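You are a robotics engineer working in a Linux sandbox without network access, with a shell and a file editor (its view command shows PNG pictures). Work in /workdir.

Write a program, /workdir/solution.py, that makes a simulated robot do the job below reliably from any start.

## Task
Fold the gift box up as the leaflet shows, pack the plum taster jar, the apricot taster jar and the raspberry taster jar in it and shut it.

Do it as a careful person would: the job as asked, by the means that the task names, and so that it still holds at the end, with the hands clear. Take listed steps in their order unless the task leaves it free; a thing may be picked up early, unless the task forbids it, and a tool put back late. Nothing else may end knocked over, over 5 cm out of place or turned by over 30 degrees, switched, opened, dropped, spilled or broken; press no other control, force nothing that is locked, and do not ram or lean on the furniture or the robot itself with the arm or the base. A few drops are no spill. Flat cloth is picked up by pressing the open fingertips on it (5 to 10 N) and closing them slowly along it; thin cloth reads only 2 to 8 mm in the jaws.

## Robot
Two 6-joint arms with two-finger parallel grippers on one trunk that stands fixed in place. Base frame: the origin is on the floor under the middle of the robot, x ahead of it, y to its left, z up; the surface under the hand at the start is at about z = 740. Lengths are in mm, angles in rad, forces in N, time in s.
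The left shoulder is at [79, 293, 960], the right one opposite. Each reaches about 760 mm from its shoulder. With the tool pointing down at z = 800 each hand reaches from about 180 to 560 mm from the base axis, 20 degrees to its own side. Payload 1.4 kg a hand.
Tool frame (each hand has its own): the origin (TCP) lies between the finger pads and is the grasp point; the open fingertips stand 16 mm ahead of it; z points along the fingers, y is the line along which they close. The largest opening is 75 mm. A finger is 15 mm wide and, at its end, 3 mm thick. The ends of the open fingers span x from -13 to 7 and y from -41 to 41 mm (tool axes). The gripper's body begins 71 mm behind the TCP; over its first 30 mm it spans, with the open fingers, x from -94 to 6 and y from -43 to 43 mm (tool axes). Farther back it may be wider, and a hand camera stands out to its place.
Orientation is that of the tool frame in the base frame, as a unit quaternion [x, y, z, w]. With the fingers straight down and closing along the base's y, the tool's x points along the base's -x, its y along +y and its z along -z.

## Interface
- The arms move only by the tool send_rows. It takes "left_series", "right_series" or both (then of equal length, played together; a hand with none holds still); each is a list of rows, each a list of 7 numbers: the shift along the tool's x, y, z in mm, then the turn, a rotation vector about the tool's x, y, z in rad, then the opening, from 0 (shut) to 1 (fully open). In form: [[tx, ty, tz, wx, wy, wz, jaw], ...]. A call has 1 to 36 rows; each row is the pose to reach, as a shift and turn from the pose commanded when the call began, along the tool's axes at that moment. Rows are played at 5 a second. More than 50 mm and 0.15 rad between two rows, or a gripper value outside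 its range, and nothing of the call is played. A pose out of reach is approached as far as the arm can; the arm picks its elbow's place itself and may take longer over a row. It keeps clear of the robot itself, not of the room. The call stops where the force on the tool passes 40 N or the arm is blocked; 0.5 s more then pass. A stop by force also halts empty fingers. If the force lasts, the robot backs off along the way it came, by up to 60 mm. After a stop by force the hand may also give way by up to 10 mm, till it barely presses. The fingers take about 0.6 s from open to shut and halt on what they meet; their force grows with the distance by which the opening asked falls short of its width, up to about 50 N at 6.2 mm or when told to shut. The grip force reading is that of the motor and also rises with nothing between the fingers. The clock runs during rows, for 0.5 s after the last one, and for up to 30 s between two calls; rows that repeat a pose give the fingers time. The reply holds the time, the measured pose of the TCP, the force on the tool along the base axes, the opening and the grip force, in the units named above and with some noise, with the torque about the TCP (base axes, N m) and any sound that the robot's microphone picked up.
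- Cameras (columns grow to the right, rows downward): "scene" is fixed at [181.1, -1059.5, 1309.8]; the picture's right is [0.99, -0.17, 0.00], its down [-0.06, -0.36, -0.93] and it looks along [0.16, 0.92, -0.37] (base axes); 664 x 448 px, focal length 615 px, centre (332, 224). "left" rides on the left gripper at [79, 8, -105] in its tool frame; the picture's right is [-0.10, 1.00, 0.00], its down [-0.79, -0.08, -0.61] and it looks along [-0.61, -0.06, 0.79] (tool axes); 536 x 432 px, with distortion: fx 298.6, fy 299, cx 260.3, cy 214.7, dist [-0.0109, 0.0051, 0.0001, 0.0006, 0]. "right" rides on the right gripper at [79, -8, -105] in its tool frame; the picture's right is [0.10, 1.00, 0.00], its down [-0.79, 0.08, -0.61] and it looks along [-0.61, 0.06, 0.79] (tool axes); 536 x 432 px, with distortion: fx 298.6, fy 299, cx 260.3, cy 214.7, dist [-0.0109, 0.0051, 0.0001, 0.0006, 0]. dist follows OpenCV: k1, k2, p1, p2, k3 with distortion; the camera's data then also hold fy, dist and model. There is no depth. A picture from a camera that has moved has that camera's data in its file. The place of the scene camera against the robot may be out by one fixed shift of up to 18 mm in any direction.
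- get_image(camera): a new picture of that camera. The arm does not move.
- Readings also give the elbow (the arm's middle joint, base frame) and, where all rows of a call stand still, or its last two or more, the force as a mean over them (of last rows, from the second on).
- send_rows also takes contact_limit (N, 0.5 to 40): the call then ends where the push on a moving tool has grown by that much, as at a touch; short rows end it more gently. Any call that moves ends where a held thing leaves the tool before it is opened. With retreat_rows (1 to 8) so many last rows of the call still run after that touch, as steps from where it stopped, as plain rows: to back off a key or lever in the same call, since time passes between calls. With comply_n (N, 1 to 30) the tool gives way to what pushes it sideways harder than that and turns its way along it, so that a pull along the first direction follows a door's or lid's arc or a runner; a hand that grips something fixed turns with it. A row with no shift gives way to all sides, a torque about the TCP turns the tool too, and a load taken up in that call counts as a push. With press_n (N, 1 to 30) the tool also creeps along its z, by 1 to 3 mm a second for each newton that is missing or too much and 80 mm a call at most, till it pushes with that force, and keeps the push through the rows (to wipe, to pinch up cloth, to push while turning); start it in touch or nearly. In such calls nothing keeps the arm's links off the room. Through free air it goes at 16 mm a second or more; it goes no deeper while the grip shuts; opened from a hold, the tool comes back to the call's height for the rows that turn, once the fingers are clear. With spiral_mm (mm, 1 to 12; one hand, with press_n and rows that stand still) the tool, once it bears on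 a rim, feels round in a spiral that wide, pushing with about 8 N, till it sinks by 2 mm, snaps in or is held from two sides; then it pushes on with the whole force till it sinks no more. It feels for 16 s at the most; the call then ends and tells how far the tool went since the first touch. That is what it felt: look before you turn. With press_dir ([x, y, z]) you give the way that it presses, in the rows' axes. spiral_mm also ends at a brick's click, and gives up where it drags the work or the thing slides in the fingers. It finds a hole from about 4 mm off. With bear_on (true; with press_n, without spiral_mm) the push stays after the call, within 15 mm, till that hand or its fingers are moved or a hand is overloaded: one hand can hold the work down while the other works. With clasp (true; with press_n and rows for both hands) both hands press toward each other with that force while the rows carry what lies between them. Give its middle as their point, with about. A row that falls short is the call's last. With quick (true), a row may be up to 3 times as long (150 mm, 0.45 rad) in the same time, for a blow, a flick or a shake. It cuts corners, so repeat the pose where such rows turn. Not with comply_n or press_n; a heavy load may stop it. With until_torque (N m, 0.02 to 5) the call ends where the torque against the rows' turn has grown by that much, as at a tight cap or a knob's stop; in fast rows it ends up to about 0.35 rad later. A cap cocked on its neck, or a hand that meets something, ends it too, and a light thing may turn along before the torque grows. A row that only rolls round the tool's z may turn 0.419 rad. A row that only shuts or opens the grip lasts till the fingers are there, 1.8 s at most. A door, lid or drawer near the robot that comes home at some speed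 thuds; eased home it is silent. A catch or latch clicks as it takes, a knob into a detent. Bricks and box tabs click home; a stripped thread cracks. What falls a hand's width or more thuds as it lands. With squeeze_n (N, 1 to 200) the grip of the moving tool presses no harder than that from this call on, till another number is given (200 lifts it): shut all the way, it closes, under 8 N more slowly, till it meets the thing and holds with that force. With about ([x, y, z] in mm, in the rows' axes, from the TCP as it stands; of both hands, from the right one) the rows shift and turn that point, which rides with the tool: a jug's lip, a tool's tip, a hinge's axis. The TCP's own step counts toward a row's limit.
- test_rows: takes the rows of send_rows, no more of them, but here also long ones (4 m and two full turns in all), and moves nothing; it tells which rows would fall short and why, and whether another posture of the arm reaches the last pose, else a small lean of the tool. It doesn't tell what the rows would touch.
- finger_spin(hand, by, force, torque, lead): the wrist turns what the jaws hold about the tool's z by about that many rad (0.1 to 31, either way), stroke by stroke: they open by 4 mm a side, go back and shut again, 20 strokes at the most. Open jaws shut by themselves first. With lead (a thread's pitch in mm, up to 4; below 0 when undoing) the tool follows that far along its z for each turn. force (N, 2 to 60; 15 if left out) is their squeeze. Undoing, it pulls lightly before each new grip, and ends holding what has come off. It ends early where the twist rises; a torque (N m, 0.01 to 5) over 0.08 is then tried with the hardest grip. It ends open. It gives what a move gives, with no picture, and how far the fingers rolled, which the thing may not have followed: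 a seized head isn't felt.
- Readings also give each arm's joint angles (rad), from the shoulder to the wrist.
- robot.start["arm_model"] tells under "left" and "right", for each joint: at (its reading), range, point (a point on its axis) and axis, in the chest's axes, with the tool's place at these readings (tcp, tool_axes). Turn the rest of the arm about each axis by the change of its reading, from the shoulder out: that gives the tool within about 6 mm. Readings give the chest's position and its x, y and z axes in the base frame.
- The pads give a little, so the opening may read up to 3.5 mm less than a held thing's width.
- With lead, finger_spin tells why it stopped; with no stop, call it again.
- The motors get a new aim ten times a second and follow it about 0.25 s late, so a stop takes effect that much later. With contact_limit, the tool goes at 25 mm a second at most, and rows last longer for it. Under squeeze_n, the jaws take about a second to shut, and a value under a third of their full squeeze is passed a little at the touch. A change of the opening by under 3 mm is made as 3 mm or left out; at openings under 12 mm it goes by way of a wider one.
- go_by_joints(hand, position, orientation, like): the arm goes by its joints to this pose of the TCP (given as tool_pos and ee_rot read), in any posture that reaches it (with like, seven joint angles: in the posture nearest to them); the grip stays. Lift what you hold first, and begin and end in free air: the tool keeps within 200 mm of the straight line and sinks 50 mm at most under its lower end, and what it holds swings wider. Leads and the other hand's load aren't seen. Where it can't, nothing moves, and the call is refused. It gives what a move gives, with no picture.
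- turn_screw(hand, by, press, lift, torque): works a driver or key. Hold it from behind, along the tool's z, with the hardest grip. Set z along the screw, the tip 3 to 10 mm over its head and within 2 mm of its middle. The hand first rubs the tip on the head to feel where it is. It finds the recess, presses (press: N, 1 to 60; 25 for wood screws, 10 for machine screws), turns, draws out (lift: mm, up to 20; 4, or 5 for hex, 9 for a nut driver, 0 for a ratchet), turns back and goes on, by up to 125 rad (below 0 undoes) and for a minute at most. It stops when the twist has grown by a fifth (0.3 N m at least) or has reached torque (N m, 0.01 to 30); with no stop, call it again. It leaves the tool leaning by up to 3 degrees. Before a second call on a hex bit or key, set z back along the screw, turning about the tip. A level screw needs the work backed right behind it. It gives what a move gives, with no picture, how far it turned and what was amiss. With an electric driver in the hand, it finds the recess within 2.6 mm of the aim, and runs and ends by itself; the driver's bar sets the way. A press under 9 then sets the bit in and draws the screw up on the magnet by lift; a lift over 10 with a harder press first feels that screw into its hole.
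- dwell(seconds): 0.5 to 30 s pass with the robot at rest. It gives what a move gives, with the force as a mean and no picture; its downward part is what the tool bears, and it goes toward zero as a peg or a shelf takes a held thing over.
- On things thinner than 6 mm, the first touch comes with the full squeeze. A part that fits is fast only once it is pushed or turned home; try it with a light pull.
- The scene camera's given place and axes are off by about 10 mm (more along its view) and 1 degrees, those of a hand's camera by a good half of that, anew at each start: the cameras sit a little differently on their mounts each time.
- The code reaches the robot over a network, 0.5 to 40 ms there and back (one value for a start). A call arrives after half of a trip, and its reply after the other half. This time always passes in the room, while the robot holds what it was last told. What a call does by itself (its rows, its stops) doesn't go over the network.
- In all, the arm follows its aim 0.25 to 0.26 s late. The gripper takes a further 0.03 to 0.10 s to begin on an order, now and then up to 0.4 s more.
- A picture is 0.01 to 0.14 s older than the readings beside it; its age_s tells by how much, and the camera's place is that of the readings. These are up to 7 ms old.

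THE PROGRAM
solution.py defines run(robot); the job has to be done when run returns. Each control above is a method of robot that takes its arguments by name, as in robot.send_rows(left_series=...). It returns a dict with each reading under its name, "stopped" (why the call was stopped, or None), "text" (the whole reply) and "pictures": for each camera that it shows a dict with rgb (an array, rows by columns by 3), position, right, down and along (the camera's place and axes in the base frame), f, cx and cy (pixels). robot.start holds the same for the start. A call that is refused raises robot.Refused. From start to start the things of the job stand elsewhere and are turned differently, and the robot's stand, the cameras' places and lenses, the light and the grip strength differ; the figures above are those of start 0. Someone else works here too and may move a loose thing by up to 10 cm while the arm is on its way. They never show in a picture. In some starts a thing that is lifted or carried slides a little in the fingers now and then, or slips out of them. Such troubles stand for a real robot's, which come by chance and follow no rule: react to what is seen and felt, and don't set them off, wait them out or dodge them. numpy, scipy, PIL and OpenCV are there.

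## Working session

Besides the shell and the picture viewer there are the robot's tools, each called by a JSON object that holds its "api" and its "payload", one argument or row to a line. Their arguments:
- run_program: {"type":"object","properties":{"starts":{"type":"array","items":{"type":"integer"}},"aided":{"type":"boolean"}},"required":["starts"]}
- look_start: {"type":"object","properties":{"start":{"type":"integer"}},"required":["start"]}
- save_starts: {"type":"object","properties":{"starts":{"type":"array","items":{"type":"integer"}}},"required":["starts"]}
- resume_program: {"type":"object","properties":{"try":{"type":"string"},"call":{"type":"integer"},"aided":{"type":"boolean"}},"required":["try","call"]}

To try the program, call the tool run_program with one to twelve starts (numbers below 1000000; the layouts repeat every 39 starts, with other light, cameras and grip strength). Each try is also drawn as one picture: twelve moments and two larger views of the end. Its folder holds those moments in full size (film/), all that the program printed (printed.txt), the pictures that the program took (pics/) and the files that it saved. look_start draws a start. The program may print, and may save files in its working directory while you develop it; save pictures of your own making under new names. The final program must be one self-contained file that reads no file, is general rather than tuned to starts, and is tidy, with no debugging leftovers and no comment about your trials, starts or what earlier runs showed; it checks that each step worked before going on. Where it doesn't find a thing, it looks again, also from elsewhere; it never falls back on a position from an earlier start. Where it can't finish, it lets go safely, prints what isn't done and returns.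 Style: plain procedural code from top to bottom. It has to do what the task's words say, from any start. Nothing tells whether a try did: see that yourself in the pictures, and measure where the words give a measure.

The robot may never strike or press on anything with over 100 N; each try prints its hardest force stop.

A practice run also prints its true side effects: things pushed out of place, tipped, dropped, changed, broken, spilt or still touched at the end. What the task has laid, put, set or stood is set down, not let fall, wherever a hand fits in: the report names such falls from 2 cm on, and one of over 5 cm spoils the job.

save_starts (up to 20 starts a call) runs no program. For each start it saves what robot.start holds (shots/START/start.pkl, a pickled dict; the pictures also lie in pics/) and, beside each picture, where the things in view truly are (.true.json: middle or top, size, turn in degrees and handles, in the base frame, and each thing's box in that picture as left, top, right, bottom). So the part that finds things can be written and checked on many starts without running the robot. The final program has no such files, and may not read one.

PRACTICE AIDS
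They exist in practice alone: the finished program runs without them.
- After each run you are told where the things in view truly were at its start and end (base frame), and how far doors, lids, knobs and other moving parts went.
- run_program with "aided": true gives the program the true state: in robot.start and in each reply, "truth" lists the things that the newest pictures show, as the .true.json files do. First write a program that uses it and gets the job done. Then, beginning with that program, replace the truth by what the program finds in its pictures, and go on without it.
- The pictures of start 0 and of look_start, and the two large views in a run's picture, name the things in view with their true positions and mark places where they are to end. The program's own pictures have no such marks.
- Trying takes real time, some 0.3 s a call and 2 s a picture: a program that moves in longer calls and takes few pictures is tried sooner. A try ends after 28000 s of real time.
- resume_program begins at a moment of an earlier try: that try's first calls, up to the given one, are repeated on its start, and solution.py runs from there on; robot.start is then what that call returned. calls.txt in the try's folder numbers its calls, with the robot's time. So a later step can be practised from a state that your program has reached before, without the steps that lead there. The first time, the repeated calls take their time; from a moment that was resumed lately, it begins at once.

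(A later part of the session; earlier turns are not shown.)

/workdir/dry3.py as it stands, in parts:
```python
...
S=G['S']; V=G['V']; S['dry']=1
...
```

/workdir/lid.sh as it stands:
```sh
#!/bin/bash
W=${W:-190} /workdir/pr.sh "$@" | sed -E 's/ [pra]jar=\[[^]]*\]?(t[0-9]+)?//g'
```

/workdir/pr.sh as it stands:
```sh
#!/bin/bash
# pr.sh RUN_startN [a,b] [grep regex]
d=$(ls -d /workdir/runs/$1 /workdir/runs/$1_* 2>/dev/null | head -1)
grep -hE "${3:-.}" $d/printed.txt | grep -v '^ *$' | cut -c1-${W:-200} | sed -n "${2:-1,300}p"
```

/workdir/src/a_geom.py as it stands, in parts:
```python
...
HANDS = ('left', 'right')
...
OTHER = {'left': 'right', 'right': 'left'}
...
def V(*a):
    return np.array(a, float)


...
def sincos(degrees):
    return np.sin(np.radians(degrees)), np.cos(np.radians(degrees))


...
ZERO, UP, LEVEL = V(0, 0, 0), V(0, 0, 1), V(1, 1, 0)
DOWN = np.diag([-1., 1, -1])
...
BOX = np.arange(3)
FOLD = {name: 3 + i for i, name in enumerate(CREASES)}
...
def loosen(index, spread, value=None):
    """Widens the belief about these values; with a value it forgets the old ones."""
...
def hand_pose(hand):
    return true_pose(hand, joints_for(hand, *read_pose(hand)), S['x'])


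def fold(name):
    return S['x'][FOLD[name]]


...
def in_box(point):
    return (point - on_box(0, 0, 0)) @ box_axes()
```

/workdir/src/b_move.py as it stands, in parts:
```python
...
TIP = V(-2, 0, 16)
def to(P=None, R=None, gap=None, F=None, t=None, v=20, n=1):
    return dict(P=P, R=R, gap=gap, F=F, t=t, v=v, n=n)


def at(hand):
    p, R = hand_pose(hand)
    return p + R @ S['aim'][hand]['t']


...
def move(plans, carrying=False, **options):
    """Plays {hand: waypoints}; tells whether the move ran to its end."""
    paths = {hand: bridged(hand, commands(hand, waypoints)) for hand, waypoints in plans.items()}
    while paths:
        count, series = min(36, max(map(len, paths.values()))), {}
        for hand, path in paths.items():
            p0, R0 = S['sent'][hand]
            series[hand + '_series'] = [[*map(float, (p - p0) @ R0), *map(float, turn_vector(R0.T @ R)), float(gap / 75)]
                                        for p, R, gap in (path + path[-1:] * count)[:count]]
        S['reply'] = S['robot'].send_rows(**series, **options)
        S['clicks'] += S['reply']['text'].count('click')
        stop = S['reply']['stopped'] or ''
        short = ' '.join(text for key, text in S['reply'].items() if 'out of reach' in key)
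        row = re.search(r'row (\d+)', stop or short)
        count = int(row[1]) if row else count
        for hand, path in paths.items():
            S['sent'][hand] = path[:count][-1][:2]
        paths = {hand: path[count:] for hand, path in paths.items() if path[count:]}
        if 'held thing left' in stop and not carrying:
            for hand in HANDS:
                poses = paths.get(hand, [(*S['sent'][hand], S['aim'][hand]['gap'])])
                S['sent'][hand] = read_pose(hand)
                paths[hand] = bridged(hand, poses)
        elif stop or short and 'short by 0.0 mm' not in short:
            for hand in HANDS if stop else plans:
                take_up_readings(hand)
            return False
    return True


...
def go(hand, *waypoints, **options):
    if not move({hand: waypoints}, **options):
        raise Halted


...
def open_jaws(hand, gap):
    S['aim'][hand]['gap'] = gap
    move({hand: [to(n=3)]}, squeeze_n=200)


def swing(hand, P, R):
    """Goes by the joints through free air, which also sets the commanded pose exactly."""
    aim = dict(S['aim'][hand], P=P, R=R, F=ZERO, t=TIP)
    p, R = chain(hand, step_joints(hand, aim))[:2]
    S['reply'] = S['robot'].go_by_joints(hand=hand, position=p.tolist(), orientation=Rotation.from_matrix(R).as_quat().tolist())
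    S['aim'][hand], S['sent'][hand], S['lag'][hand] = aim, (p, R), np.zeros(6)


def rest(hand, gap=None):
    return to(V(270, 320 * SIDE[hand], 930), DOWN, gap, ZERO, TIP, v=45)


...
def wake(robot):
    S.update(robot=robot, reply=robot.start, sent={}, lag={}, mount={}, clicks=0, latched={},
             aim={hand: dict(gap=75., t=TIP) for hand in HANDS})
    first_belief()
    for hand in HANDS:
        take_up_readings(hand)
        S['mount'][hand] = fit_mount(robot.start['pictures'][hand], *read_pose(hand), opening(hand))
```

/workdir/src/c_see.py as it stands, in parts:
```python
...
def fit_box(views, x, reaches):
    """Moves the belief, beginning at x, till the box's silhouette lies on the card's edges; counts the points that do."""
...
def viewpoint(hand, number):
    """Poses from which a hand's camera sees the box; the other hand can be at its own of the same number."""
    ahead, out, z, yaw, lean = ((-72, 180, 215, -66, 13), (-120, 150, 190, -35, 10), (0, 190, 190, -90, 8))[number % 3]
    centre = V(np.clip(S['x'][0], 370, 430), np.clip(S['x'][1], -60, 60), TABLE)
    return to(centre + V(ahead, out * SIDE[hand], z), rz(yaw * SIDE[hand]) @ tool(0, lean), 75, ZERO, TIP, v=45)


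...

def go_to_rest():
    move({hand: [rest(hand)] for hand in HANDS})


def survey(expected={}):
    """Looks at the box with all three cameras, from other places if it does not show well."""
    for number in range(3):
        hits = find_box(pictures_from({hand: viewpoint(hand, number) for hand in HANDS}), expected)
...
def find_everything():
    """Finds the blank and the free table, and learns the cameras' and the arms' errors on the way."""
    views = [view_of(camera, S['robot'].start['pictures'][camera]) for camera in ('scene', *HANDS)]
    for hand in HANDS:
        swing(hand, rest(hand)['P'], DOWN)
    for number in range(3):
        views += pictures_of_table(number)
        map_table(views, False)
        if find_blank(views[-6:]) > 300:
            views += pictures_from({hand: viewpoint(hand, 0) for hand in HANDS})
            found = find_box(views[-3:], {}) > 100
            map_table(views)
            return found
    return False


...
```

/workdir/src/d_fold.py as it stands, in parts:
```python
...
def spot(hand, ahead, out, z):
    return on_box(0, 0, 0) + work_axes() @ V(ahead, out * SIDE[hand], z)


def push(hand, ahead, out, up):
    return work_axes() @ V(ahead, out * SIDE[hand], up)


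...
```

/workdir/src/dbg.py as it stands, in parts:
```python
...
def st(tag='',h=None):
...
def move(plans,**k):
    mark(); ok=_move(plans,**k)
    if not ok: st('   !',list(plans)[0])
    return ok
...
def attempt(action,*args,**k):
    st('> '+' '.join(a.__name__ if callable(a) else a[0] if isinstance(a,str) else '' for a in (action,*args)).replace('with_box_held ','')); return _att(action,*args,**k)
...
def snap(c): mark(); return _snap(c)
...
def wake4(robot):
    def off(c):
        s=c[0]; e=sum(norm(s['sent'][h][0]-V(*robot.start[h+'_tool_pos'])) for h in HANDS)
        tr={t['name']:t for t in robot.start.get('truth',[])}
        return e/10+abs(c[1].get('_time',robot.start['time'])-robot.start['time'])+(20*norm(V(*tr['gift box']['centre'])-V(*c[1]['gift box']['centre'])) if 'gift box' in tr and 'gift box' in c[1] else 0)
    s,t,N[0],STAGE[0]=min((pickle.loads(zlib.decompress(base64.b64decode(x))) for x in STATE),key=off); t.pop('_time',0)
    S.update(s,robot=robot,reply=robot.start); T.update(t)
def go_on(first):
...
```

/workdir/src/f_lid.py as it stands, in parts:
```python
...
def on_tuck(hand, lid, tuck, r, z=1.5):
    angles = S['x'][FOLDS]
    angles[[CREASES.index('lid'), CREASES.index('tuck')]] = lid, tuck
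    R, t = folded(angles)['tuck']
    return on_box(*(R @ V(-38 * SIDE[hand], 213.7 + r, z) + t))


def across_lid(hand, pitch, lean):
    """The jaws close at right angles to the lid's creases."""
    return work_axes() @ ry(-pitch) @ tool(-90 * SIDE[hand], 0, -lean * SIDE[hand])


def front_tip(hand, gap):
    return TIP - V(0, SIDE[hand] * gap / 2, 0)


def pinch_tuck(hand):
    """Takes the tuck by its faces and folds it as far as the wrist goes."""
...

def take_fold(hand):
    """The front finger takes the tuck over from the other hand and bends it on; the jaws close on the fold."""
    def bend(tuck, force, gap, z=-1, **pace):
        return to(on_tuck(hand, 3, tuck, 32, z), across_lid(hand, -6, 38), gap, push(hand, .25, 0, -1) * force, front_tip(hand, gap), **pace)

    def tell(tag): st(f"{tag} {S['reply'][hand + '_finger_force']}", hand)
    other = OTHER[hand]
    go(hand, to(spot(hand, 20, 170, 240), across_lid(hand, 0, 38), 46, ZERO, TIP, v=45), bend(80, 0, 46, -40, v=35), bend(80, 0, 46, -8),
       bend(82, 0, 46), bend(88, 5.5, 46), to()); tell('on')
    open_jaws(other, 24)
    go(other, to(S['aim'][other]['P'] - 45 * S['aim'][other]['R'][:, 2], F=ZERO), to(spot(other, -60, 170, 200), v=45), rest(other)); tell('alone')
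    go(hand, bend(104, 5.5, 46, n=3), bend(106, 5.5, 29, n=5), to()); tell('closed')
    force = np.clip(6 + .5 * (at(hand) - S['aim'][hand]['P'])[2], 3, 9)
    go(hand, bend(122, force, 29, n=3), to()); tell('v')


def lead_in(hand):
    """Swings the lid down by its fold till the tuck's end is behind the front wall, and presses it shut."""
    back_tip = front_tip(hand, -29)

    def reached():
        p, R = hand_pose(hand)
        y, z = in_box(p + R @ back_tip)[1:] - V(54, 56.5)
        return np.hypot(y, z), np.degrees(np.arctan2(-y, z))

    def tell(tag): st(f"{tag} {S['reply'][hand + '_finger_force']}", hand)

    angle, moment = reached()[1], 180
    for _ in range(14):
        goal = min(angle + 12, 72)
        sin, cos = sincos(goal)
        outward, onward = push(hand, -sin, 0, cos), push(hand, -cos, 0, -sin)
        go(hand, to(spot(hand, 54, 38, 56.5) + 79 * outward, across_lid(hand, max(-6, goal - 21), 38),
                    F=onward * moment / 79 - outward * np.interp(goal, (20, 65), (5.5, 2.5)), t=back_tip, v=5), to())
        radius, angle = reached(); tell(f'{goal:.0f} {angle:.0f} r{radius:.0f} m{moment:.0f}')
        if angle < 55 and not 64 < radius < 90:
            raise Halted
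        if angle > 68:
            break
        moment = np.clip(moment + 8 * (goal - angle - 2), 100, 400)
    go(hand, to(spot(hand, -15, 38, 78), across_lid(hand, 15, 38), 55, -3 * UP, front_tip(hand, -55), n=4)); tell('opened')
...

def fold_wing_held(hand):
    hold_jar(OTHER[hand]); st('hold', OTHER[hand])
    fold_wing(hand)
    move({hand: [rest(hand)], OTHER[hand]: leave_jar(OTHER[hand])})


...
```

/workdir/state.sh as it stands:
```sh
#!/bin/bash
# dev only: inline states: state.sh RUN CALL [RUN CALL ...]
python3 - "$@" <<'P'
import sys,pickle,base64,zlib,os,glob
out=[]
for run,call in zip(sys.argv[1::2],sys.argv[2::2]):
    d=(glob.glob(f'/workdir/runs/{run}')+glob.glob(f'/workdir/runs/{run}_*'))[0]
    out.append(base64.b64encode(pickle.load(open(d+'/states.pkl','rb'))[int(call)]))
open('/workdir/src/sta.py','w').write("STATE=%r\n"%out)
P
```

```bash
cd /workdir; cp -r src bak/src073; ./lid.sh 073_start0 | sed -n '/=== fold_wings/,$p' | cut -c1-150; ./lid.sh 073_start1 | sed -n '/=== shut_box/,$p' | cut -c1-150
```

```text
#335 === fold_wings t=673 real=681
#335 > fold_wing_held r
#336 hold l tip[-41 -27 35] err[-1 -6 -2] op0
#337 50 r tip[112 29 95] err[-1 1 -4] op0 back=91 rw=40
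#338 wing r tip[56 58 104] err[3 8 5] op0 back=87 lid=-6 rw=172
#344 seen 851 de[-0.7 0.9 0.5] | back=89 lid=-1 rw=90
#345 > fold_wing_held l
#346 hold r tip[42 -24 37] err[2 -3 0] op0
#347 50 l tip[-113 24 94] err[0 -5 -5] op0 front=90 back=91 lw=48
#348 wing l tip[-58 54 98] err[-5 5 -1] op0 back=88 lid=-5 lw=172
#354 seen 826 de[-0.4 1.1 0.5] | lid=-1 lw=89
#355 === shut_box t=732 real=742
#355 > shut_lid r
#357 pinch l tip[-37 51 176] err[1 -3 -9] op2 back=90 lid=1
#358 folded l tip[-36 36 161] err[2 -4 -3] op2 box=[432 7 -91] tuck=81
#359 on 0.6 r tip[38 25 169] err[0 2 5] op45 box=[432 8 -91]
#361 alone 0.9 r tip[40 23 167] err[2 1 2] op45 box=[433 8 -90] lid=6
#362 closed 0.3 r tip[39 25 156] err[1 2 1] op30 tuck=114
#363 v 0.9 r tip[42 27 140] err[4 0 -6] op30 lid=4 tuck=136
#364 11 19 r67 m180 2.7 r tip[42 32 120] err[4 -6 -14] op29 box=[424 7 -91] lid=7 tuck=146
#365 31 25 r70 m103 2.3 r tip[43 24 120] err[5 10 -5] op29 box=[422 6 -92] lid=12 tuck=148
#366 37 31 r72 m131 2.9 r tip[42 17 118] err[4 11 -1] op29 box=[419 6 -92] lid=17
#367 43 36 r74 m164 3.0 r tip[42 10 116] err[4 10 1] op29 lid=23
#368 48 41 r75 m201 3.2 r tip[41 4 113] err[3 9 4] op29 lid=28
#369 53 47 r75 m241 3.2 r tip[41 -1 108] err[3 8 4] op29 lid=35
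#370 59 54 r76 m274 3.2 r tip[40 -8 101] err[2 6 4] op29 lid=43
#371 66 64 r76 m296 4.2 r tip[40 -14 90] err[2 4 2] op29 lid=54
#372 72 69 r76 m303 4.3 r tip[41 -17 84] err[3 4 3] op29 lid=61
#373 opened 3.7 r tip[39 5 93] err[1 20 15] op55 lid=40 tuck=120
#374 shut r tip[37 -1 69] err[-1 19 12] op56 lid=68 tuck=133
#380 seen 926 de[-0.9 0.6 0.4] | box=[400 0 -97] lid=35 tuck=88
#381 > shut_lid r
#382 ! l tip[-197 -65 81] err[0 0 0] op49 SHORT left row 24 (row 24: the arm would meet the robot's body; short by 8.0 mm and 0.035 r
#382 HALT SHORT left row 24 (row 24: the arm would meet the robot's body; short by 8.0 mm and 0.035 r
#391 seen 993 de[-0.8 0.8 0.4] lw-3 |
#392 > shut_lid r
#393 ! l tip[-197 -63 84] err[0 0 0] op47 SHORT left row 24 (row 24: the arm would meet the robot's body; short by 13.0 mm and 0.07 r
#393 HALT SHORT left row 24 (row 24: the arm would meet the robot's body; short by 13.0 mm and 0.07 r
#402 seen 1003 de[-0.8 0.7 0.4] lw-5 |
Not done: shutting the lid
#403 end real=836
#337 === shut_box t=694 real=712
#337 > shut_lid r
#339 pinch l tip[-39 54 179] err[-1 -1 -6] op2 box=[430 -31 -88] back=90 lid=1
#340 folded l tip[-39 34 164] err[-1 -2 0] op2 tuck=81
#341 on 1.1 r tip[36 23 169] err[-2 2 5] op45 lid=3
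#343 alone 1.8 r tip[37 23 165] err[-1 2 2] op45 tuck=86
#344 closed 0.5 r tip[37 26 152] err[-1 4 -2] op29 box=[431 -31 -88] lid=5 tuck=120
#345 v 0.7 r tip[38 26 146] err[0 1 0] op29 tuck=129
#346 12 13 r76 m180 3.5 r tip[37 37 130] err[-1 -1 -4] op30 lid=11 tuck=133
#347 25 23 r76 m152 2.8 r tip[37 24 126] err[-1 4 -2] op29 lid=22
#348 35 33 r76 m151 2.9 r tip[37 13 120] err[-1 4 -1] op29 lid=32
#349 45 42 r76 m154 3.2 r tip[37 3 113] err[-1 5 0] op29 lid=41
#350 54 52 r77 m159 2.8 r tip[37 -6 104] err[-1 4 2] op29 lid=51
#351 64 61 r77 m165 3.8 r tip[37 -13 94] err[-1 3 2] op30 box=[430 -31 -88] lid=60
#352 72 70 r76 m170 3.3 r tip[37 -18 82] err[-1 3 2] op30 box=[431 -31 -88] lid=69
#353 opened 1.3 r tip[38 -8 81] err[0 7 3] op55 box=[432 -31 -88] tuck=102
#354 shut r tip[39 -16 54] err[1 4 -3] op55 lid=91 tuck=88
#359 seen 847 de[-3.7 0.2 -0.1] |
The box is folded, packed and shut.
#360 end real=773
```

```bash
cd /workdir; for s in 2 3 5 7 22; do echo == $s; ./lid.sh 073_start$s | sed -n '/=== shut_box/,$p' | sed -n '5,19p' | grep -v seen | sed -E 's/^#[0-9]+ //; s/ r tip\[[^]]*\]//; s/ op[0-9]+//; s/ [0-9]\.[0-9] / /; s/err\[-?[0-9]+ /[/' | paste -sd'|' ; done
```

```text
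== 2
on [2 4]|alone [1 2] box=[438 -29 -88] lid=5|closed [2 -3] tuck=117|v [-1 1] lid=7 tuck=124|12 13 r78 m180 [-1 -1] back=91 lid=14 tuck=127|25 24 r77 m154 [2 -1] lid=25|36 36 r77 m146 [2 -1] lid=36|48 47 r77 m135 [2 0] lid=48|59 58 r78 m125 [2 0] lid=59|70 70 r77 m114 [2 0] box=[439 -29 -88] lid=70|opened [6 2] box=[440 -29 -87] lid=72 tuck=102|shut [4 -2] lid=91 tuck=88|The box is folded, packed and shut.|end real=771
== 3
on [1 5]|alone [0 2] lid=5 tuck=86|closed [1 -6] tuck=121|v [-1 2] tuck=123|13 15 r80 m180 [-3 0] back=91 lid=15|27 27 r79 m147 [0 0] lid=28 tuck=126|39 39 r79 m129 [0 0] lid=40|51 51 r79 m112 [0 0] lid=53|63 63 r78 m100 [1 0] box=[433 6 -91] lid=65|72 71 r79 m100 [1 2] lid=72|opened [5 3] box=[434 7 -90] tuck=101|shut [1 -1] lid=91 tuck=88|The box is folded, packed and shut.|end real=821
== 5
on [2 4]|alone [-1 -1] lid=6 tuck=90|closed [3 -2] tuck=118|v [0 -2] tuck=131|12 15 r70 m180 [-3 -10] box=[429 -30 -91] back=91 lid=11 tuck=142|27 24 r71 m135 [7 -5] lid=21|36 32 r74 m145 [8 -1] box=[427 -31 -91] lid=27 tuck=144|44 39 r75 m163 [7 1] box=[426 -31 -92] lid=34|51 47 r76 m182 [7 3] box=[426 -32 -92] lid=42|59 55 r76 m204 [5 3] lid=50|67 65 r77 m220 [3 2] lid=61|72 71 r78 m220 [1 1] lid=68 tuck=142|opened [3 0] lid=72 tuck=102 lt=93|shut [1 -2] lid=91 tuck=89
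== 7
on [-1 3]|alone [-5 -2] lid=7 tuck=89|closed [-6 -11] lid=5 tuck=126|v [-7 -6] tuck=132|17 21 r71 m180 [-3 -9] back=91 lid=16 tuck=138|33 32 r72 m132 [5 -5] lid=28 tuck=140 lw=82|44 41 r74 m125 [6 -1] box=[437 -46 -90] lid=37 lw=86|53 50 r75 m131 [6 1] box=[436 -47 -90] lid=46 lw=88|62 59 r77 m141 [4 3] box=[435 -47 -90] lid=55|71 68 r78 m149 [2 3] lid=64|72 69 r78 m156 [3 3]|opened [2 -1] box=[434 -48 -91] lid=72 tuck=102|shut [0 -3] lid=91 tuck=88 rw=89|The box is folded, packed and shut.
== 22
on [-1 5]|alone [0 2] lid=3 tuck=87|closed [2 -8] tuck=124|v [-1 -2] lid=6 tuck=127|12 14 r76 m180 [-2 -3] back=91 lid=14 tuck=130|26 25 r76 m150 [2 -2] lid=26|37 36 r76 m141 [3 -2] lid=37|48 44 r76 m132 [5 2] box=[438 -19 -89] lid=46|56 53 r78 m145 [4 3] box=[437 -20 -89] lid=54|65 63 r78 m153 [2 3] box=[437 -21 -89] lid=63|72 70 r79 m157 [1 2] box=[437 -21 -90] lid=70 tuck=128|opened [4 1] box=[438 -22 -89] lid=74 tuck=101|shut [1 -2] box=[437 -22 -90] lid=91 tuck=88 lt=93|The box is folded, packed and shut.
```

```bash
cd /workdir; W=170 ./pr.sh 073_start19 | sed -n '/> fold_front_wall/,/=== turn_box/p' | head -24; W=190 ./pr.sh 073_start19 | sed -n '/=== pack_jars/,$p' | head -50
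```

```text
#157 > fold_front_wall l
#158 ! r tip[61 56 -5] err[0 0 0] op0 box=[408 58 180] back=73 STOP row 36 (right hand): the arm was blocked (hand on something outside);
#158 HALT STOP row 36 (right hand): the arm was blocked (hand on something outside);
#166 seen 442 de[-1.7 0.3 0.3] tuck-4 rfe-10 rbe+4 GROSS | box=[407 58 180]
#167 > fold_back_wall r
#168 hold l tip[-20 -36 -1] err[0 -1 -1] op0 box=[407 57 180]
#169 140 r tip[7 9 36] err[-3 -8 2] op0 box=[408 57 -180] back=143 lbe=-20 rbe=-20
#170 alone r tip[7 10 34] err[-3 -7 -1] op0 tuck=12
#171 pressed r tip[10 6 23] err[0 -6 -3] op0 box=[408 58 180] back=155 lbe=-47 rbe=-47
#177 seen 469 de[-2.2 1.2 0.3] tuck+7 rfe-10 rbe+18 GROSS | box=[408 60 180] back=91 lbe=-28 rbe=-28
#178 > fold_front_wall l
#179 ! r tip[57 56 0] err[0 0 0] op0 box=[403 51 178] back=77 lbe=-26 STOP row 36 (right hand): the arm was blocked (hand on something outside);
#179 HALT STOP row 36 (right hand): the arm was blocked (hand on something outside);
#187 seen 437 de[-2.7 0.1 0.2] rfe-10 rbe+18 GROSS | box=[402 49 179] lbe=-24
#188 > fold_back_wall r
#189 hold l tip[-20 -36 -1] err[0 -1 -1] op0
#190 140 r tip[5 11 31] err[-5 -6 -3] op0 box=[402 48 179] back=146 lid=-5 lbe=-31 rbe=-31
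#191 alone r tip[5 9 29] err[-5 -7 -5] op0 box=[402 49 179] back=149 lid=-1 tuck=10 lbe=-37 rbe=-37
#192 pressed r tip[8 4 17] err[-2 -8 -9] op0 back=163 lbe=-78 rbe=-78
#198 seen 456 de[-2.2 0.7 0.2] tuck+6 rfe-10 rbe+29 GROSS | box=[402 51 179] back=96 lbe=-39 rbe=-39
#199 > fold_front_wall l
#201 hold r tip[5 14 0] err[10 7 0] op0 box=[405 54 179] back=83
#202 under l tip[28 -101 0] err[2 -1 -1] op40 box=[406 54 179]
#203 140 l tip[13 -27 26] err[-13 -9 2] op19 front=142 lfe=-15 rfe=-15
#331 === pack_jars t=706 real=764
#335 jars [430 420]e6 [525 -430]e7
#339 jars [430 420]e6 [525 -430]e7
#343 jars [430 420]e6 [525 -430]e7
#347 jars [430 420]e6 [530 -425]e7 [530 415]e7
#350 jar [431 425 740] [430 420 740]
#352 picked l tip[-416 22 34] err[-1 -2 -1] op42 pjar=[435 418 759]
#353 carried l tip[-2 18 38] err[-2 1 2] op42 pjar=[467 10 762]
#355 open l tip[-1 17 39] err[-1 0 3] op51 pjar=[467 10 761]
#360 seen 779 de[-2.4 0.8 0.1] | pjar=[466 10 761]
#365 jars [525 -430]e7
#369 jars [525 -430]e7
#373 jars [525 -430]e7
#377 jars [530 -425]e7 [535 415]e3
#380 jar [531 422 740] [535 415 740]
#382 picked l tip[-403 125 37] err[-2 2 2] op42 ajar=[535 415 759]
#383 carried l tip[-39 -23 41] err[-1 -1 5] op42 box=[453 9 -84] lid=-1 ajar=[420 41 763]t4
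#385 open l tip[-39 -23 40] err[-1 -1 4] op51 ajar=[420 40 761]
#390 seen 798 de[-1.5 0.8 0.1] | ajar=[419 44 761]
#395 jars [525 -430]e7
#398 jar [523 -428 740] [525 -430 740]
#400 picked r tip[438 38 29] err[-5 14 -6] op40 rjar=[524 -417 759]
#401 carried r tip[25 -7 50] err[-13 15 14] op40 pjar=[475 17 761] rjar=[437 -15 779]t5
#403 open r tip[26 -4 50] err[-12 18 14] op51 pjar=[478 22 761] rjar=[439 -12 761]
#408 seen 791 de[-1.5 0.8 0.1] | rjar=[433 -22 761]
#410 === fold_wings t=801 real=863
#410 > fold_wing_held r
#411 hold l tip[-45 -21 39] err[-5 0 2] op0 ajar=[420 44 761]t1
#412 50 r tip[95 21 96] err[-18 -7 -3] op0 box=[458 12 -82] pjar=[482 26 761] ajar=[424 45 762]t1 rjar=[439 -20 761]
#413 wing r tip[49 65 108] err[-4 16 10] op0 lid=-5
#419 seen 839 de[-2.2 0.6 0.9] | lid=-1 ajar=[424 45 761]
#420 > fold_wing_held r
#421 hold l tip[-45 -23 39] err[-5 -2 2] op0 ajar=[425 45 761]t1
#422 50 r tip[96 17 92] err[-18 -11 -7] op0 box=[460 13 -80] front=90 pjar=[483 28 761] ajar=[428 45 761]t1 rjar=[441 -19 761]
#423 wing r tip[49 65 110] err[-4 15 11] op0 lid=-7
#429 seen 837 de[-2.1 0.9 0.1] | lid=-1 pjar=[484 28 761] ajar=[429 45 761]
#430 > fold_wing_held r
#431 hold l tip[-46 -23 39] err[-6 -2 2] op0 ajar=[430 45 762]t1
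#432 50 r tip[95 18 93] err[-18 -11 -6] op0 box=[462 15 -79] pjar=[485 31 761] ajar=[432 46 761]t1 rjar=[444 -17 761]
#433 wing r tip[51 65 110] err[-2 15 11] op0 lid=-6 pjar=[486 31 761] ajar=[433 46 762]t1
#439 seen 836 de[-1.5 1.1 0.6] | lid=-1 ajar=[434 46 761] rjar=[445 -17 761]
#440 > fold_wing_held l
#441 ! r tip[45 -2 22] err[0 0 0] op0 box=[456 14 -81] pjar=[481 29 761] ajar=[429 46 761] rjar=[435 -25 769]t53 STOP row 32 (right hand): the force on the tool passed its limit at 40 N (
#441 HALT STOP row 32 (right hand): the force on the tool passed its limit at 40 N (
#449 seen 847 de[-2.3 1 0.4] | box=[455 14 -81] pjar=[480 29 761] ajar=[428 46 761] rjar=[434 -25 769]t53
#450 > fold_wing_held l
#451 hold r tip[52 -57 3] err[12 -36 -34] op0 box=[435 3 -92] front=88 back=90 pjar=[456 14 761] ajar=[418 41 761] rjar=[440 -32 765]t90
#452 50 l tip[-104 11 99] err[9 -17 0] op0 rjar=[440 -31 765]t90
#453 wing l tip[-57 57 104] err[-4 7 6] op0 back=88 lid=-6 ajar=[418 40 761]
#459 seen 969 de[-1 0.8 0.5] | lid=-1 pjar=[457 17 761] rjar=[447 -23 765]t90
```

```bash
cd /workdir; grep -E ' r tip' runs/073_start19/printed.txt | sed -E 's/^(#[0-9]+ [^ ]+).*(err\[[^]]*\]).*/\1 \2/' | awk 'NR%2==0' | paste -sd'|' | cut -c1-1800; echo; grep -E ' r tip' runs/073_start7/printed.txt | sed -E 's/^(#[0-9]+ [^ ]+).*(err\[[^]]*\]).*/\1 \2/' | awk 'NR%3==0' | paste -sd'|' | cut -c1-1800; grep -rh "was blocked" runs/0[0-7]*/printed.txt | cut -c1-400 | sort | uniq | tail -3
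```

```text
#33 carried err[2 -1 2]|#57 dragged err[-3 4 2]|#66 dragged err[-2 3 2]|#68 dragged err[-1 2 2]|#77 dragged err[-2 -1 1]|#130 rolled err[3 4 0]|#139 108 err[1 0 2]|#149 alone err[0 2 0]|#158 ! err[0 0 0]|#170 alone err[-3 -7 -1]|#179 ! err[0 0 0]|#191 alone err[-5 -7 -5]|#201 hold err[10 7 0]|#215 turned err[-15 -12 -6]|#235 rolled err[-3 7 0]|#254 ear err[-7 4 -7]|#265 in err[-11 15 6]|#276 under err[1 15 0]|#287 ridge err[7 3 0]|#289 pinch err[-1 8 -5]|#292 pinch err[-1 8 -5]|#295 open err[-1 9 1]|#297 ridge err[-1 3 -6]|#315 hold err[-9 8 4]|#401 carried err[-13 15 14]|#412 50 err[-18 -7 -3]|#422 50 err[-18 -11 -7]|#432 50 err[-18 -11 -6]|#441 ! err[0 0 0]|#461 hold err[16 -29 -29]

#33 carried err[0 0 0]|#69 dragged err[3 -32 2]|#79 dragged err[-2 -5 1]|#89 dragged err[-4 -4 0]|#136 shut err[-1 -3 1]|#164 hold err[2 9 -2]|#190 140 err[-2 -6 0]|#221 shut err[5 -3 2]|#242 ear err[-7 -4 -2]|#255 in err[-8 -5 4]|#275 ! err[0 0 0]|#291 pinch err[6 -1 34]|#308 c err[5 -6 -12]|#312 open err[1 -4 0]|#317 pinch err[4 -4 -4]|#322 pinch err[3 -3 -4]|#327 pinch err[4 -1 -3]|#331 ridge err[9 -8 -9]|#334 open err[4 -6 -7]|#339 open err[2 -3 3]|#344 pinch err[4 -2 -2]|#360 c err[9 -12 -11]|#364 open err[7 -13 2]|#369 pinch err[4 -6 -5]|#374 pinch err[5 -6 -6]|#378 slid err[7 -22 -22]|#383 ridge err[8 -15 -12]|#386 open err[6 -9 -11]|#391 open err[8 -12 2]|#396 pinch err[5 -6 -4]|#401 pinch err[5 -6 -6]|#405 ridge err[8 -12 -12]|#408 slid err[7 -25 -22]|#413 open err[5 -6 -7]|#418 open err[8 -9 2]|#423 pinch err[5 -7 -6]|#428 back err[8 -6 -6]|#447 hold err[3 -12 0]|#531 carried err[2 -6 0]|#543 wing err[4 5 -1]|#574 on err[-2 -1 3]|#578 v err[0 -7 -6]|#581 44 err[-2 6 -1]|#584 71 err[-2 2 3]|#587 shut err[-1 0 -3]
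115 rolled tip[-29.4 -49.9   1.9] err[0. 0. 0.] rot[0. 0. 0.] op56.8 box[387. -64.  -4.] t0 de[ 1.   5.3 -0.7] front=15(0) STOP stopped in row 6 (left hand): the arm was blocked (hand on s
119    ! tip[-31.  -36.  -16.5] err[0. 0. 0.] rot[0. 0. 0.] op0.0 box[386. -60.  -5.] t0 de[2.  1.4 0.3] front=8(0) STOP stopped in row 4 (left hand): the arm was blocked (hand on s
119 roll50 tip[-31.  -36.  -16.5] err[0. 0. 0.] rot[0. 0. 0.] op0.0 box[386. -60.  -5.] t0 de[2.  1.4 0.3] front=8(0) STOP stopped in row 4 (left hand): the arm was blocked (hand on s
```

```bash
cd /workdir; grep -rhoE "stopped in row.{100,420}" runs/*/printed.txt | sed -E 's/[0-9]+/N/g' | sort | uniq -c | sort -rn | head -6 | cut -c1-450; W=170 ./pr.sh 073_start7 | sed -n '/=== raise_long/,/=== turn_box/p' | sed -n '3,8p;22,40p';  W=150 ./pr.sh 073_start7 | sed -n '/=== fold_ears/,/=== pack/p' | sed -n '18,45p'
```

```text
      8 stopped in row N (right hand): the force on the tool passed its limit at N N (the readings are from after the stop); the commanded pose is now the measured one
      2 stopped in row N (right hand): the force on the tool changed by as much as was asked; the commanded pose now lies on the row's line, as far along as the tool got
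#119 > prise r 
#122 shut r tip[20 -52 1] err[-2 -6 1] op62 box=[383 -50 -3]
#123 ! r tip[18 -56 2] err[0 0 0] op51 box=[383 -49 -3] front=6 STOP row 17 (right hand): the force on the tool passed its limit at 40 N (
#123 HALT STOP row 17 (right hand): the force on the tool passed its limit at 40 N (
#132 seen 622 de[1.1 -3.3 -0.3] | box=[383 -47 -3]
#133 > prise r 
#164 hold r tip[22 -26 -2] err[2 9 -2] op0
#165 140 l tip[-11 25 33] err[-1 8 -2] op0 back=137 lbe=-4 rbe=-4
#166 alone l tip[-11 24 32] err[-1 8 -3] op0 lbe=-6 rbe=-6
#167 pressed l tip[-14 23 20] err[-4 11 -6] op0 back=149 lbe=-27 rbe=-27
#173 seen 550 de[0.6 -3.2 -0.4] tuck-4 | box=[380 -57 -4] back=85 lbe=-12 rbe=-12
#174 > fold_front_wall r
#175 hold l tip[4 11 0] err[-1 4 0] op0
#176 ! r tip[-24 -100 1] err[0 0 0] op40 STOP row 17 (right hand): the force on the tool passed its limit at 40 N (
#176 HALT STOP row 17 (right hand): the force on the tool passed its limit at 40 N (
#186 seen 588 de[0.6 -3.5 -0.4] |
#187 > fold_front_wall r
#188 hold l tip[7 9 0] err[2 2 0] op0
#189 under r tip[-26 -107 1] err[0 -7 -1] op40
#190 140 r tip[-28 -24 24] err[-2 -6 0] op20 front=144 lfe=-18 rfe=-18
#191 alone r tip[-29 -18 22] err[-3 0 -2] op20 box=[380 -51 -5] front=146 lfe=-23 rfe=-23
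#192 pressed r tip[-32 -17 16] err[-6 -3 -8] op20 front=149 lfe=-28 rfe=-28
#198 seen 624 de[0.8 -3.6 0.5] | box=[383 -37 -7] front=80 back=82 lfe=-11 rfe=-11
#199 === turn_box t=361 real=405
#244 ear r tip[55 47 17] err[-4 3 -1] op0 rfe=91 rbe=166
#250 seen 872 de[0.2 -2.6 -0.4] lfe-8 lt+4 li-9 rfe-11 rt+5 ri-9 GROSS | box=[420 -27 -89] rbe=86
#251 > draw_walls_in r
#253 in r tip[91 -5 48] err[-8 -5 3] op30 box=[425 -25 -89] front=93 back=85 rfe=99
#255 in r tip[91 -5 49] err[-8 -5 4] op30 box=[433 -21 -88] back=83 lid=-1 rfe=91
#261 seen 874 de[0.7 -2.8 -0.1] lfe-9 lt+4 li-9 rfe-10 rt+5 ri-10 | front=88 rfe=89
#262 === fold_sides t=518 real=551
#262 > r raise_side
#263 hold l tip[-56 -10 4] err[-11 -2 4] op0 box=[435 -25 -88]
#264 under r tip[199 4 1] err[3 4 -1] op40
#265 97 r tip[95 0 88] err[-5 0 -5] op40 rbe=89 ro=86 rt=5 ri=26
#271 seen 909 de[0.6 -3.5 0.1] lfe-9 lt+5 li-9 rfe-10 rt+5 ri-7 | rbe=86 ro=40 rt=1 ri=21
#272 > r roll_side
#273 hold l tip[-56 -11 4] err[-11 -3 4] op0 box=[437 -30 -88]
#275 ! r tip[85 -6 63] err[0 0 0] op33 box=[438 -22 -88] front=85 back=81 rfe=102 rbe=92 ro=89 rt=55 ri=23 STOP row 5 (right hand): the force on the t
#275 HALT STOP row 5 (right hand): the force on the tool passed its limit at 40 N (t
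#285 seen 873 de[0.4 -2.6 0.1] lfe-9 lt+4 li-10 rfe-14 ri-4 | box=[434 -18 -91] rfe=92 rbe=86 ro=49 rt=38 ri=21
#286 > r roll_side
#287 hold l tip[-59 -14 3] err[-14 -6 3] op0 box=[435 -23 -91] lfe=81
#289 ridge r tip[101 -12 45] err[18 -10 -8] op34 box=[436 -23 -91] rfe=165 rbe=127 ro=95 rt=54
#290 c r tip[97 -6 54] err[15 -4 32] op20 box=[436 -22 -90] rfe=156 rbe=125 rt=76 ri=14
#291 pinch 0.1 r tip[101 -3 70] err[6 -1 34] op7 rfe=147 rbe=122
#292 ! r tip[107 -6 71] err[0 0 0] op8 box=[438 -9 -92] rfe=101 rbe=89 ro=78 rt=42 STOP row 6 (right hand): the force on the tool passed its limit at 
#292 HALT STOP row 6 (right hand): the force on the tool passed its limit at 43 N (t
#302 seen 896 de[1.2 -2.8 0.4] lfe-4 lt+4 li-9 rfe-20 rt-4 | box=[441 12 -94] rfe=96 rbe=86 ro=54
#303 > r roll_side
#304 hold l tip[-58 -14 3] err[-13 -6 3] op0 box=[443 7 -93] back=79
#306 ridge r tip[88 -10 43] err[5 -8 -10] op34 rfe=108 rbe=100 ro=92 rt=71 ri=43
```

```bash
cd /workdir; python3 - <<'E'
def sub(p,a,b,n=1):
    s=open(p).read(); assert s.count(a)>=1,(p,a); open(p,'w').write(s.replace(a,b))
sub('src/b_move.py',"""        if 'held thing left' in stop and not carrying:""","""        S['adrift'] |= bool(stop or short)
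        if 'held thing left' in stop and not carrying:""")
sub('src/b_move.py',"clicks=0, latched={},","clicks=0, latched={}, adrift=False,")
sub('src/c_see.py','''def go_to_rest():
    move({hand: [rest(hand)] for hand in HANDS})
''','''def go_to_rest():
    """After a stop the commanded poses are known only roughly; going by the joints sets them anew."""
    move({hand: [rest(hand)] for hand in HANDS})
    for hand in HANDS if S['adrift'] else ():
        swing(hand, rest(hand)['P'], DOWN)
    S['adrift'] = False
''')
sub('src/c_see.py',"""    for hand in HANDS:
        swing(hand, rest(hand)['P'], DOWN)
    for number in range(3):
        views += pictures_of_table""","""    for hand in HANDS:
        swing(hand, rest(hand)['P'], DOWN)
    for number in range(3):
        views += pictures_of_table""")
p='src/f_lid.py'; s=open(p).read()
a=s.index('def take_fold(hand):'); b=s.index('def fold_wing_held')
s=s[:a]+'''def take_fold(hand):
    """The front finger takes the tuck over from the other hand and bends it on; the jaws close on the fold."""
    def bend(tuck, force, gap, z=-1, **pace):
        return to(on_tuck(hand, 3, tuck, 32, z), across_lid(hand, -6, 38), gap, push(hand, .25, 0, -1) * force, front_tip(hand, gap), **pace)

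    def tell(tag): st(f"{tag} {S['reply'][hand + '_finger_force']}", hand)
    other = OTHER[hand]
    go(hand, to(spot(hand, 20, 170, 240), across_lid(hand, 0, 38), 46, ZERO, TIP, v=45), bend(80, 0, 46, -40, v=35), bend(80, 0, 46, -8),
       bend(82, 0, 46), bend(88, 5.5, 46), to()); tell('on')
    open_jaws(other, 24)
    go(other, to(S['aim'][other]['P'] - 45 * S['aim'][other]['R'][:, 2], F=ZERO), to(spot(other, -60, 170, 200), v=45), viewpoint(other, 0)); tell('alone')
    go(hand, bend(104, 5.5, 46, n=3), bend(106, 5.5, 29, n=5), to()); tell('closed')
    force = np.clip(5.5 + .4 * (at(hand) - S['aim'][hand]['P'])[2], 3, 5)
    go(hand, bend(122, force, 29, n=3), to()); tell('v')


def on_lid(hand, angle, gap=29, moment=0, inward=0, radius=79, off=0, pitch=None, **pace):
    """The waypoint of the back finger on the lid at this angle, turning it and pushing toward its hinge."""
    s, c = sincos(angle)
    outward, onward = push(hand, -s, 0, c), push(hand, -c, 0, -s)
    return to(spot(hand, 54, 38, 56.5) + radius * outward - off * onward, across_lid(hand, max(-6, angle - 21) if pitch is None else pitch, 38),
              gap, onward * moment / radius - outward * inward, front_tip(hand, -gap), **pace)


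def grip_fold(hand):
    """Where the tuck stays bent by itself, the jaws come down over the fold and close on it."""
    def tell(tag): st(f"{tag} {S['reply'][hand + '_finger_force']}", hand)
    lid, half = fold('lid'), 90 - fold('tuck') / 2
    gap, pitch = min(75, 66 * sincos(half)[0] + 14), max(-6, lid - half)
    there = on_lid(hand, lid, gap, radius=74, off=7, pitch=pitch)
    go(OTHER[hand], viewpoint(OTHER[hand], 0))
    go(hand, to(spot(hand, 0, 170, 240), there['R'], gap, ZERO, TIP, v=45), dict(there, P=there['P'] + 60 * UP, v=35), there, to()); tell('over')
    go(hand, on_lid(hand, lid, gap - 12, 0, 2.5, 74, 2, pitch, n=3), on_lid(hand, lid + 10, 29, 60, 3.5, 76, n=8), to()); tell('v')


def lead_in(hand):
    """Swings the lid down by its fold till the tuck's end is behind the front wall, and presses it shut."""
    def reached():
        p, R = hand_pose(hand)
        y, z = in_box(p + R @ front_tip(hand, -29))[1:] - V(54, 56.5)
        return np.hypot(y, z), np.degrees(np.arctan2(-y, z))

    def tell(tag): st(f"{tag} {S['reply'][hand + '_finger_force']}", hand)

    (radius, angle), moment = reached(), 180
    inward = np.clip(5 + .25 * (radius - 86), 3.5, 5.5); tell(f'r{radius:.0f} in{inward:.1f}')
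    for _ in range(14):
        goal = min(angle + 12, 72)
        go(hand, on_lid(hand, goal, 29, moment, inward * np.interp(goal, (20, 65), (1, .45)), v=5), to())
        if reached()[1] > 30:
            loosen([*BOX, FOLD['lid'], FOLD['tuck']], V(5, 5, 2, 8, 12), [*S['x'][BOX], reached()[1], 130])
            hits = fit_box([snap(OTHER[hand])], S['x'], (16, 10, 6, 3, 2)); st(f"look {hits} {S['x'][:3]} {fold('lid'):.0f} {fold('tuck'):.0f}")
        radius, angle = reached(); tell(f'{goal:.0f} {angle:.0f} r{radius:.0f} m{moment:.0f}')
        if angle < 55 and not 55 < radius < 92:
            raise Halted
        if angle > 68:
            break
        moment = np.clip(moment + 8 * (goal - angle - 2), 100, 300)
        inward = np.clip(inward + .1 * (radius - 78), 3.5, 5.5)
    go(hand, to(spot(hand, -15, 38, 78), across_lid(hand, 15, 38), 55, -3 * UP, front_tip(hand, -55), n=4)); tell('opened')
    go(hand, to(spot(hand, -20, 38, 57), v=5), to(F=-10 * UP), to(n=3)); st('shut', hand)
    go(hand, to(F=ZERO), to(spot(hand, -30, 40, 130)), rest(hand))


def shut_lid(hand):
    if fold('lid') + fold('tuck') < 85:
        pinch_tuck(OTHER[hand])
        take_fold(hand)
    else:
        grip_fold(hand)
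    lead_in(hand)


'''+s[b:]
open(p,'w').write(s)
sub('src/dbg.py',"S.update(s,robot=robot,reply=robot.start)","S.update(s,robot=robot,reply=robot.start); S.setdefault('adrift',False)")
E
./mk2 dbg; python3 dry3.py 1 2>&1 | cut -c1-200 | tail -8
cat > src/x15.py <<'E'
def job(robot):
    wake4(robot)
    attempt(shut_lid, 'right', expect={'lid': 90, 'tuck': 88})
E
./state.sh 073_start0 381 073_start0 355; ./mk2 dbg sta x15
```

```text
=== turn_box
=== fold_ears
=== fold_sides
=== pack_jars
=== fold_wings
=== shut_box
The box is folded, packed and shut.
time 696 calls 248
```

{"api": "resume_program", "payload": {
  "try": "073_start0",
  "call": 381,
  "aided": true
}}

```text
start 0: the program ran to its end; ended at 815 s after 15 calls; force stops 0; side effects: none; picture: runs/074_start0/film.png
truly, at the start (base frame, mm): gift box middle [316.0, -24.0, 741.0], turned -96.0 degrees; plum taster jar middle [383.0, 301.0, 758.0], turned 151.0 degrees; gift box inside top [320.0, -24.0, 743.0], turned -96.0 degrees; apricot taster jar middle [292.0, 261.0, 758.0], turned 42.0 degrees; raspberry taster jar middle [445.0, -259.0, 758.0], turned -2.0 degrees; gift box left inner wall middle [336.0, 163.0, 741.0], turned to 0.0 degrees (shut 90.0, open 0.0); gift box left wall top middle [333.0, 132.0, 741.0], turned to 0.0 degrees (shut 90.0, open 0.0); gift box right outer wall middle [303.0, -149.0, 741.0], turned to -0.0 degrees (shut 90.0, open 0.0); gift box left outer wall middle [330.0, 102.0, 741.0], turned to -0.0 degrees (shut 90.0, open 0.0); gift box back wall middle [397.0, -32.0, 741.0], turned to -0.0 degrees (shut 90.0, open 0.0); gift box right back ear middle [383.0, -150.0, 741.0], turned to 0.0 degrees (shut 90.0, open 0.0); gift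 box right wall top middle [299.0, -179.0, 741.0], turned to 0.0 degrees (shut 90.0, open 0.0); gift box left back ear middle [409.0, 86.0, 741.0], turned to 0.0 degrees (shut 90.0, open 0.0); gift box front wall middle [235.0, -15.0, 741.0], turned to 0.0 degrees (shut 90.0, open 0.0); gift box right front ear middle [224.0, -133.0, 741.0], turned to -0.0 degrees (shut 90.0, open 0.0); gift box right inner wall middle [296.0, -210.0, 741.0], turned to 0.0 degrees (shut 90.0, open 0.0)
truly, at the end (base frame, mm): gift box right wall top middle [394.0, -94.0, 796.0], turned to 93.9 degrees (shut 90.0, open 0.0); gift box left wall top middle [415.0, 95.0, 796.0], turned to 93.5 degrees (shut 90.0, open 0.0); gift box right outer wall middle [393.0, -98.0, 769.0], turned to 89.5 degrees (shut 90.0, open 0.0); gift box right inner wall middle [394.0, -91.0, 769.0], turned to 85.3 degrees (shut 90.0, open 0.0); gift box right lid wing middle [395.0, -86.0, 774.0], turned to 90.2 degrees (shut 90.0, open 0.0); gift box left outer wall middle [415.0, 98.0, 769.0], turned to 89.5 degrees (shut 90.0, open 0.0); gift box left lid wing middle [414.0, 87.0, 774.0], turned to 89.3 degrees (shut 90.0, open 0.0); gift box front wall middle [350.0, 6.0, 769.0], turned to 89.1 degrees (shut 90.0, open 0.0); gift box tuck flap middle [353.0, 6.0, 768.0], turned to 89.6 degrees (shut 90.0, open 0.0); gift box lid middle [404.0, 0.0, 794.0], turned to 90.9 degrees (shut 90.0, open 0.0); gift box back wall middle [457.0, -6.0, 769.0], turned to 91.3 degrees (shut 90.0, open 0.0)
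truly, parts that move: gift box left inner wall turns from 90 (shut) to 0 (open) degrees: 0 at the start, -0.1 to 107.7 on the way, 85.8 at the end; gift box left wall top turns from 90 (shut) to 0 (open) degrees: 0 at the start, 0 to 98.4 on the way, 93.5 at the end; gift box right outer wall turns from 90 (shut) to 0 (open) degrees: -0 at the start, -0.2 to 91.1 on the way, 89.5 at the end; gift box left outer wall turns from 90 (shut) to 0 (open) degrees: -0 at the start, -0.2 to 90.7 on the way, 89.5 at the end; gift box back wall turns from 90 (shut) to 0 (open) degrees: -0 at the start, -0.1 to 150 on the way, 91.3 at the end; gift box right back ear turns from 90 (shut) to 0 (open) degrees: 0 at the start, -29.5 to 160.7 on the way, 89.5 at the end; gift box right wall top turns from 90 (shut) to 0 (open) degrees: 0 at the start, 0 to 94.6 on the way, 93.9 at the end; gift box left back ear turns from 90 (shut) to 0 (open) degrees: 0 at the start, -29.5 to 165.1 on the way, 89.5 at the end
```

```bash
cd /workdir; ./lid.sh 074_start0 | cut -c1-170
```

```text
#381 > shut_lid r box=[400 0 -97] front=90 back=91 lid=35 tuck=88 lfe=90 lbe=90 lw=89 lo=90 lt=94 li=86 rfe=90 rbe=90 rw=90 ro=90 rt=94 ri=85
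#383 over 0.0 r tip[37 15 120] err[-1 -2 -1] op62
#384 v 1.4 r tip[41 -4 104] err[3 -4 -6] op27 box=[401 -1 -97] lid=55 tuck=129
#384 r75 in3.5 1.4 r tip[41 -4 104] err[3 -4 -6] op27
#386 look 281 [400.1 0.1 -96.4] 70 130 lid=69 tuck=126
#386 63 68 r81 m180 1.8 r tip[39 -21 87] err[1 -4 -5] op27
#388 look 264 [402.8 0.7 -96 ] 72 130 box=[404 0 -96] lid=72 tuck=128
#388 72 72 r82 m124 2.2 r tip[39 -24 82] err[1 0 1] op28
#389 opened 1.1 r tip[39 -11 79] err[1 4 1] op55 tuck=102
#390 shut r tip[39 -19 55] err[1 1 -2] op55 lid=91 tuck=90
#395 seen 1012 de[-0.5 1.9 -0.1] tuck-4 |
#396 end real=623
```

```bash
cd /workdir; sed -i 's/on_lid(hand, lid + 10, 29, 60, 3.5, 76, n=8)/on_lid(hand, min(lid + 8, 46), 29, 0, 3.5, 76, n=8)/' src/f_lid.py; ./mk2 dbg sta x15
```

```text
(no output)
```

{"api": "resume_program", "payload": {
  "try": "073_start0",
  "call": 355,
  "aided": true
}}

```text
start 0: the program ran to its end; ended at 781 s after 26 calls; force stops 0; side effects: none; picture: runs/075_start0/film.png
truly, at the start (base frame, mm): gift box middle [316.0, -24.0, 741.0], turned -96.0 degrees; plum taster jar middle [383.0, 301.0, 758.0], turned 151.0 degrees; gift box inside top [320.0, -24.0, 743.0], turned -96.0 degrees; apricot taster jar middle [292.0, 261.0, 758.0], turned 42.0 degrees; raspberry taster jar middle [445.0, -259.0, 758.0], turned -2.0 degrees; gift box left inner wall middle [336.0, 163.0, 741.0], turned to 0.0 degrees (shut 90.0, open 0.0); gift box left wall top middle [333.0, 132.0, 741.0], turned to 0.0 degrees (shut 90.0, open 0.0); gift box right outer wall middle [303.0, -149.0, 741.0], turned to -0.0 degrees (shut 90.0, open 0.0); gift box left outer wall middle [330.0, 102.0, 741.0], turned to -0.0 degrees (shut 90.0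, open 0.0); gift box back wall middle [397.0, -32.0, 741.0], turned to -0.0 degrees (shut 90.0, open 0.0); gift box right back ear middle [383.0, -150.0, 741.0], turned to 0.0 degrees (shut 90.0, open 0.0); gift box right wall top middle [299.0, -179.0, 741.0], turned to 0.0 degrees (shut 90.0, open 0.0); gift box left back ear middle [409.0, 86.0, 741.0], turned to 0.0 degrees (shut 90.0, open 0.0); gift box front wall middle [235.0, -15.0, 741.0], turned to 0.0 degrees (shut 90.0, open 0.0); gift box right front ear middle [224.0, -133.0, 741.0], turned to -0.0 degrees (shut 90.0, open 0.0); gift box right inner wall middle [296.0, -210.0, 741.0], turned to 0.0 degrees (shut 90.0, open 0.0)
truly, at the end (base frame, mm): gift box left wall top middle [436.0, 104.0, 796.0], turned to 93.5 degrees (shut 90.0, open 0.0); gift box right wall top middle [436.0, -86.0, 796.0], turned to 94.0 degrees (shut 90.0, open 0.0); gift box left outer wall middle [436.0, 108.0, 769.0], turned to 89.5 degrees (shut 90.0, open 0.0); gift box left lid wing middle [436.0, 96.0, 774.0], turned to 89.3 degrees (shut 90.0, open 0.0); gift box right outer wall middle [437.0, -89.0, 769.0], turned to 89.5 degrees (shut 90.0, open 0.0); gift box right inner wall middle [436.0, -82.0, 769.0], turned to 85.3 degrees (shut 90.0, open 0.0); gift box right lid wing middle [437.0, -78.0, 774.0], turned to 90.2 degrees (shut 90.0, open 0.0); gift box front wall middle [382.0, 9.0, 769.0], turned to 89.1 degrees (shut 90.0, open 0.0); gift box tuck flap middle [385.0, 9.0, 768.0], turned to 88.4 degrees (shut 90.0, open 0.0); gift box lid middle [436.0, 9.0, 794.0], turned to 91.2 degrees (shut 90.0, open 0.0); gift box back wall middle [489.0, 9.0, 769.0], turned to 91.4 degrees (shut 90.0, open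 0.0)
truly, parts that move: gift box left inner wall turns from 90 (shut) to 0 (open) degrees: 0 at the start, -0.1 to 107.7 on the way, 85.8 at the end; gift box left wall top turns from 90 (shut) to 0 (open) degrees: 0 at the start, 0 to 98.4 on the way, 93.5 at the end; gift box right outer wall turns from 90 (shut) to 0 (open) degrees: -0 at the start, -0.2 to 91.1 on the way, 89.5 at the end; gift box left outer wall turns from 90 (shut) to 0 (open) degrees: -0 at the start, -0.2 to 90.7 on the way, 89.5 at the end; gift box back wall turns from 90 (shut) to 0 (open) degrees: -0 at the start, -0.1 to 150 on the way, 91.4 at the end; gift box right back ear turns from 90 (shut) to 0 (open) degrees: 0 at the start, -29.5 to 160.7 on the way, 89.5 at the end; gift box right wall top turns from 90 (shut) to 0 (open) degrees: 0 at the start, 0 to 94.6 on the way, 94 at the end; gift box left back ear turns from 90 (shut) to 0 (open) degrees: 0 at the start, -29.5 to 165.1 on the way, 89.5 at the end
```

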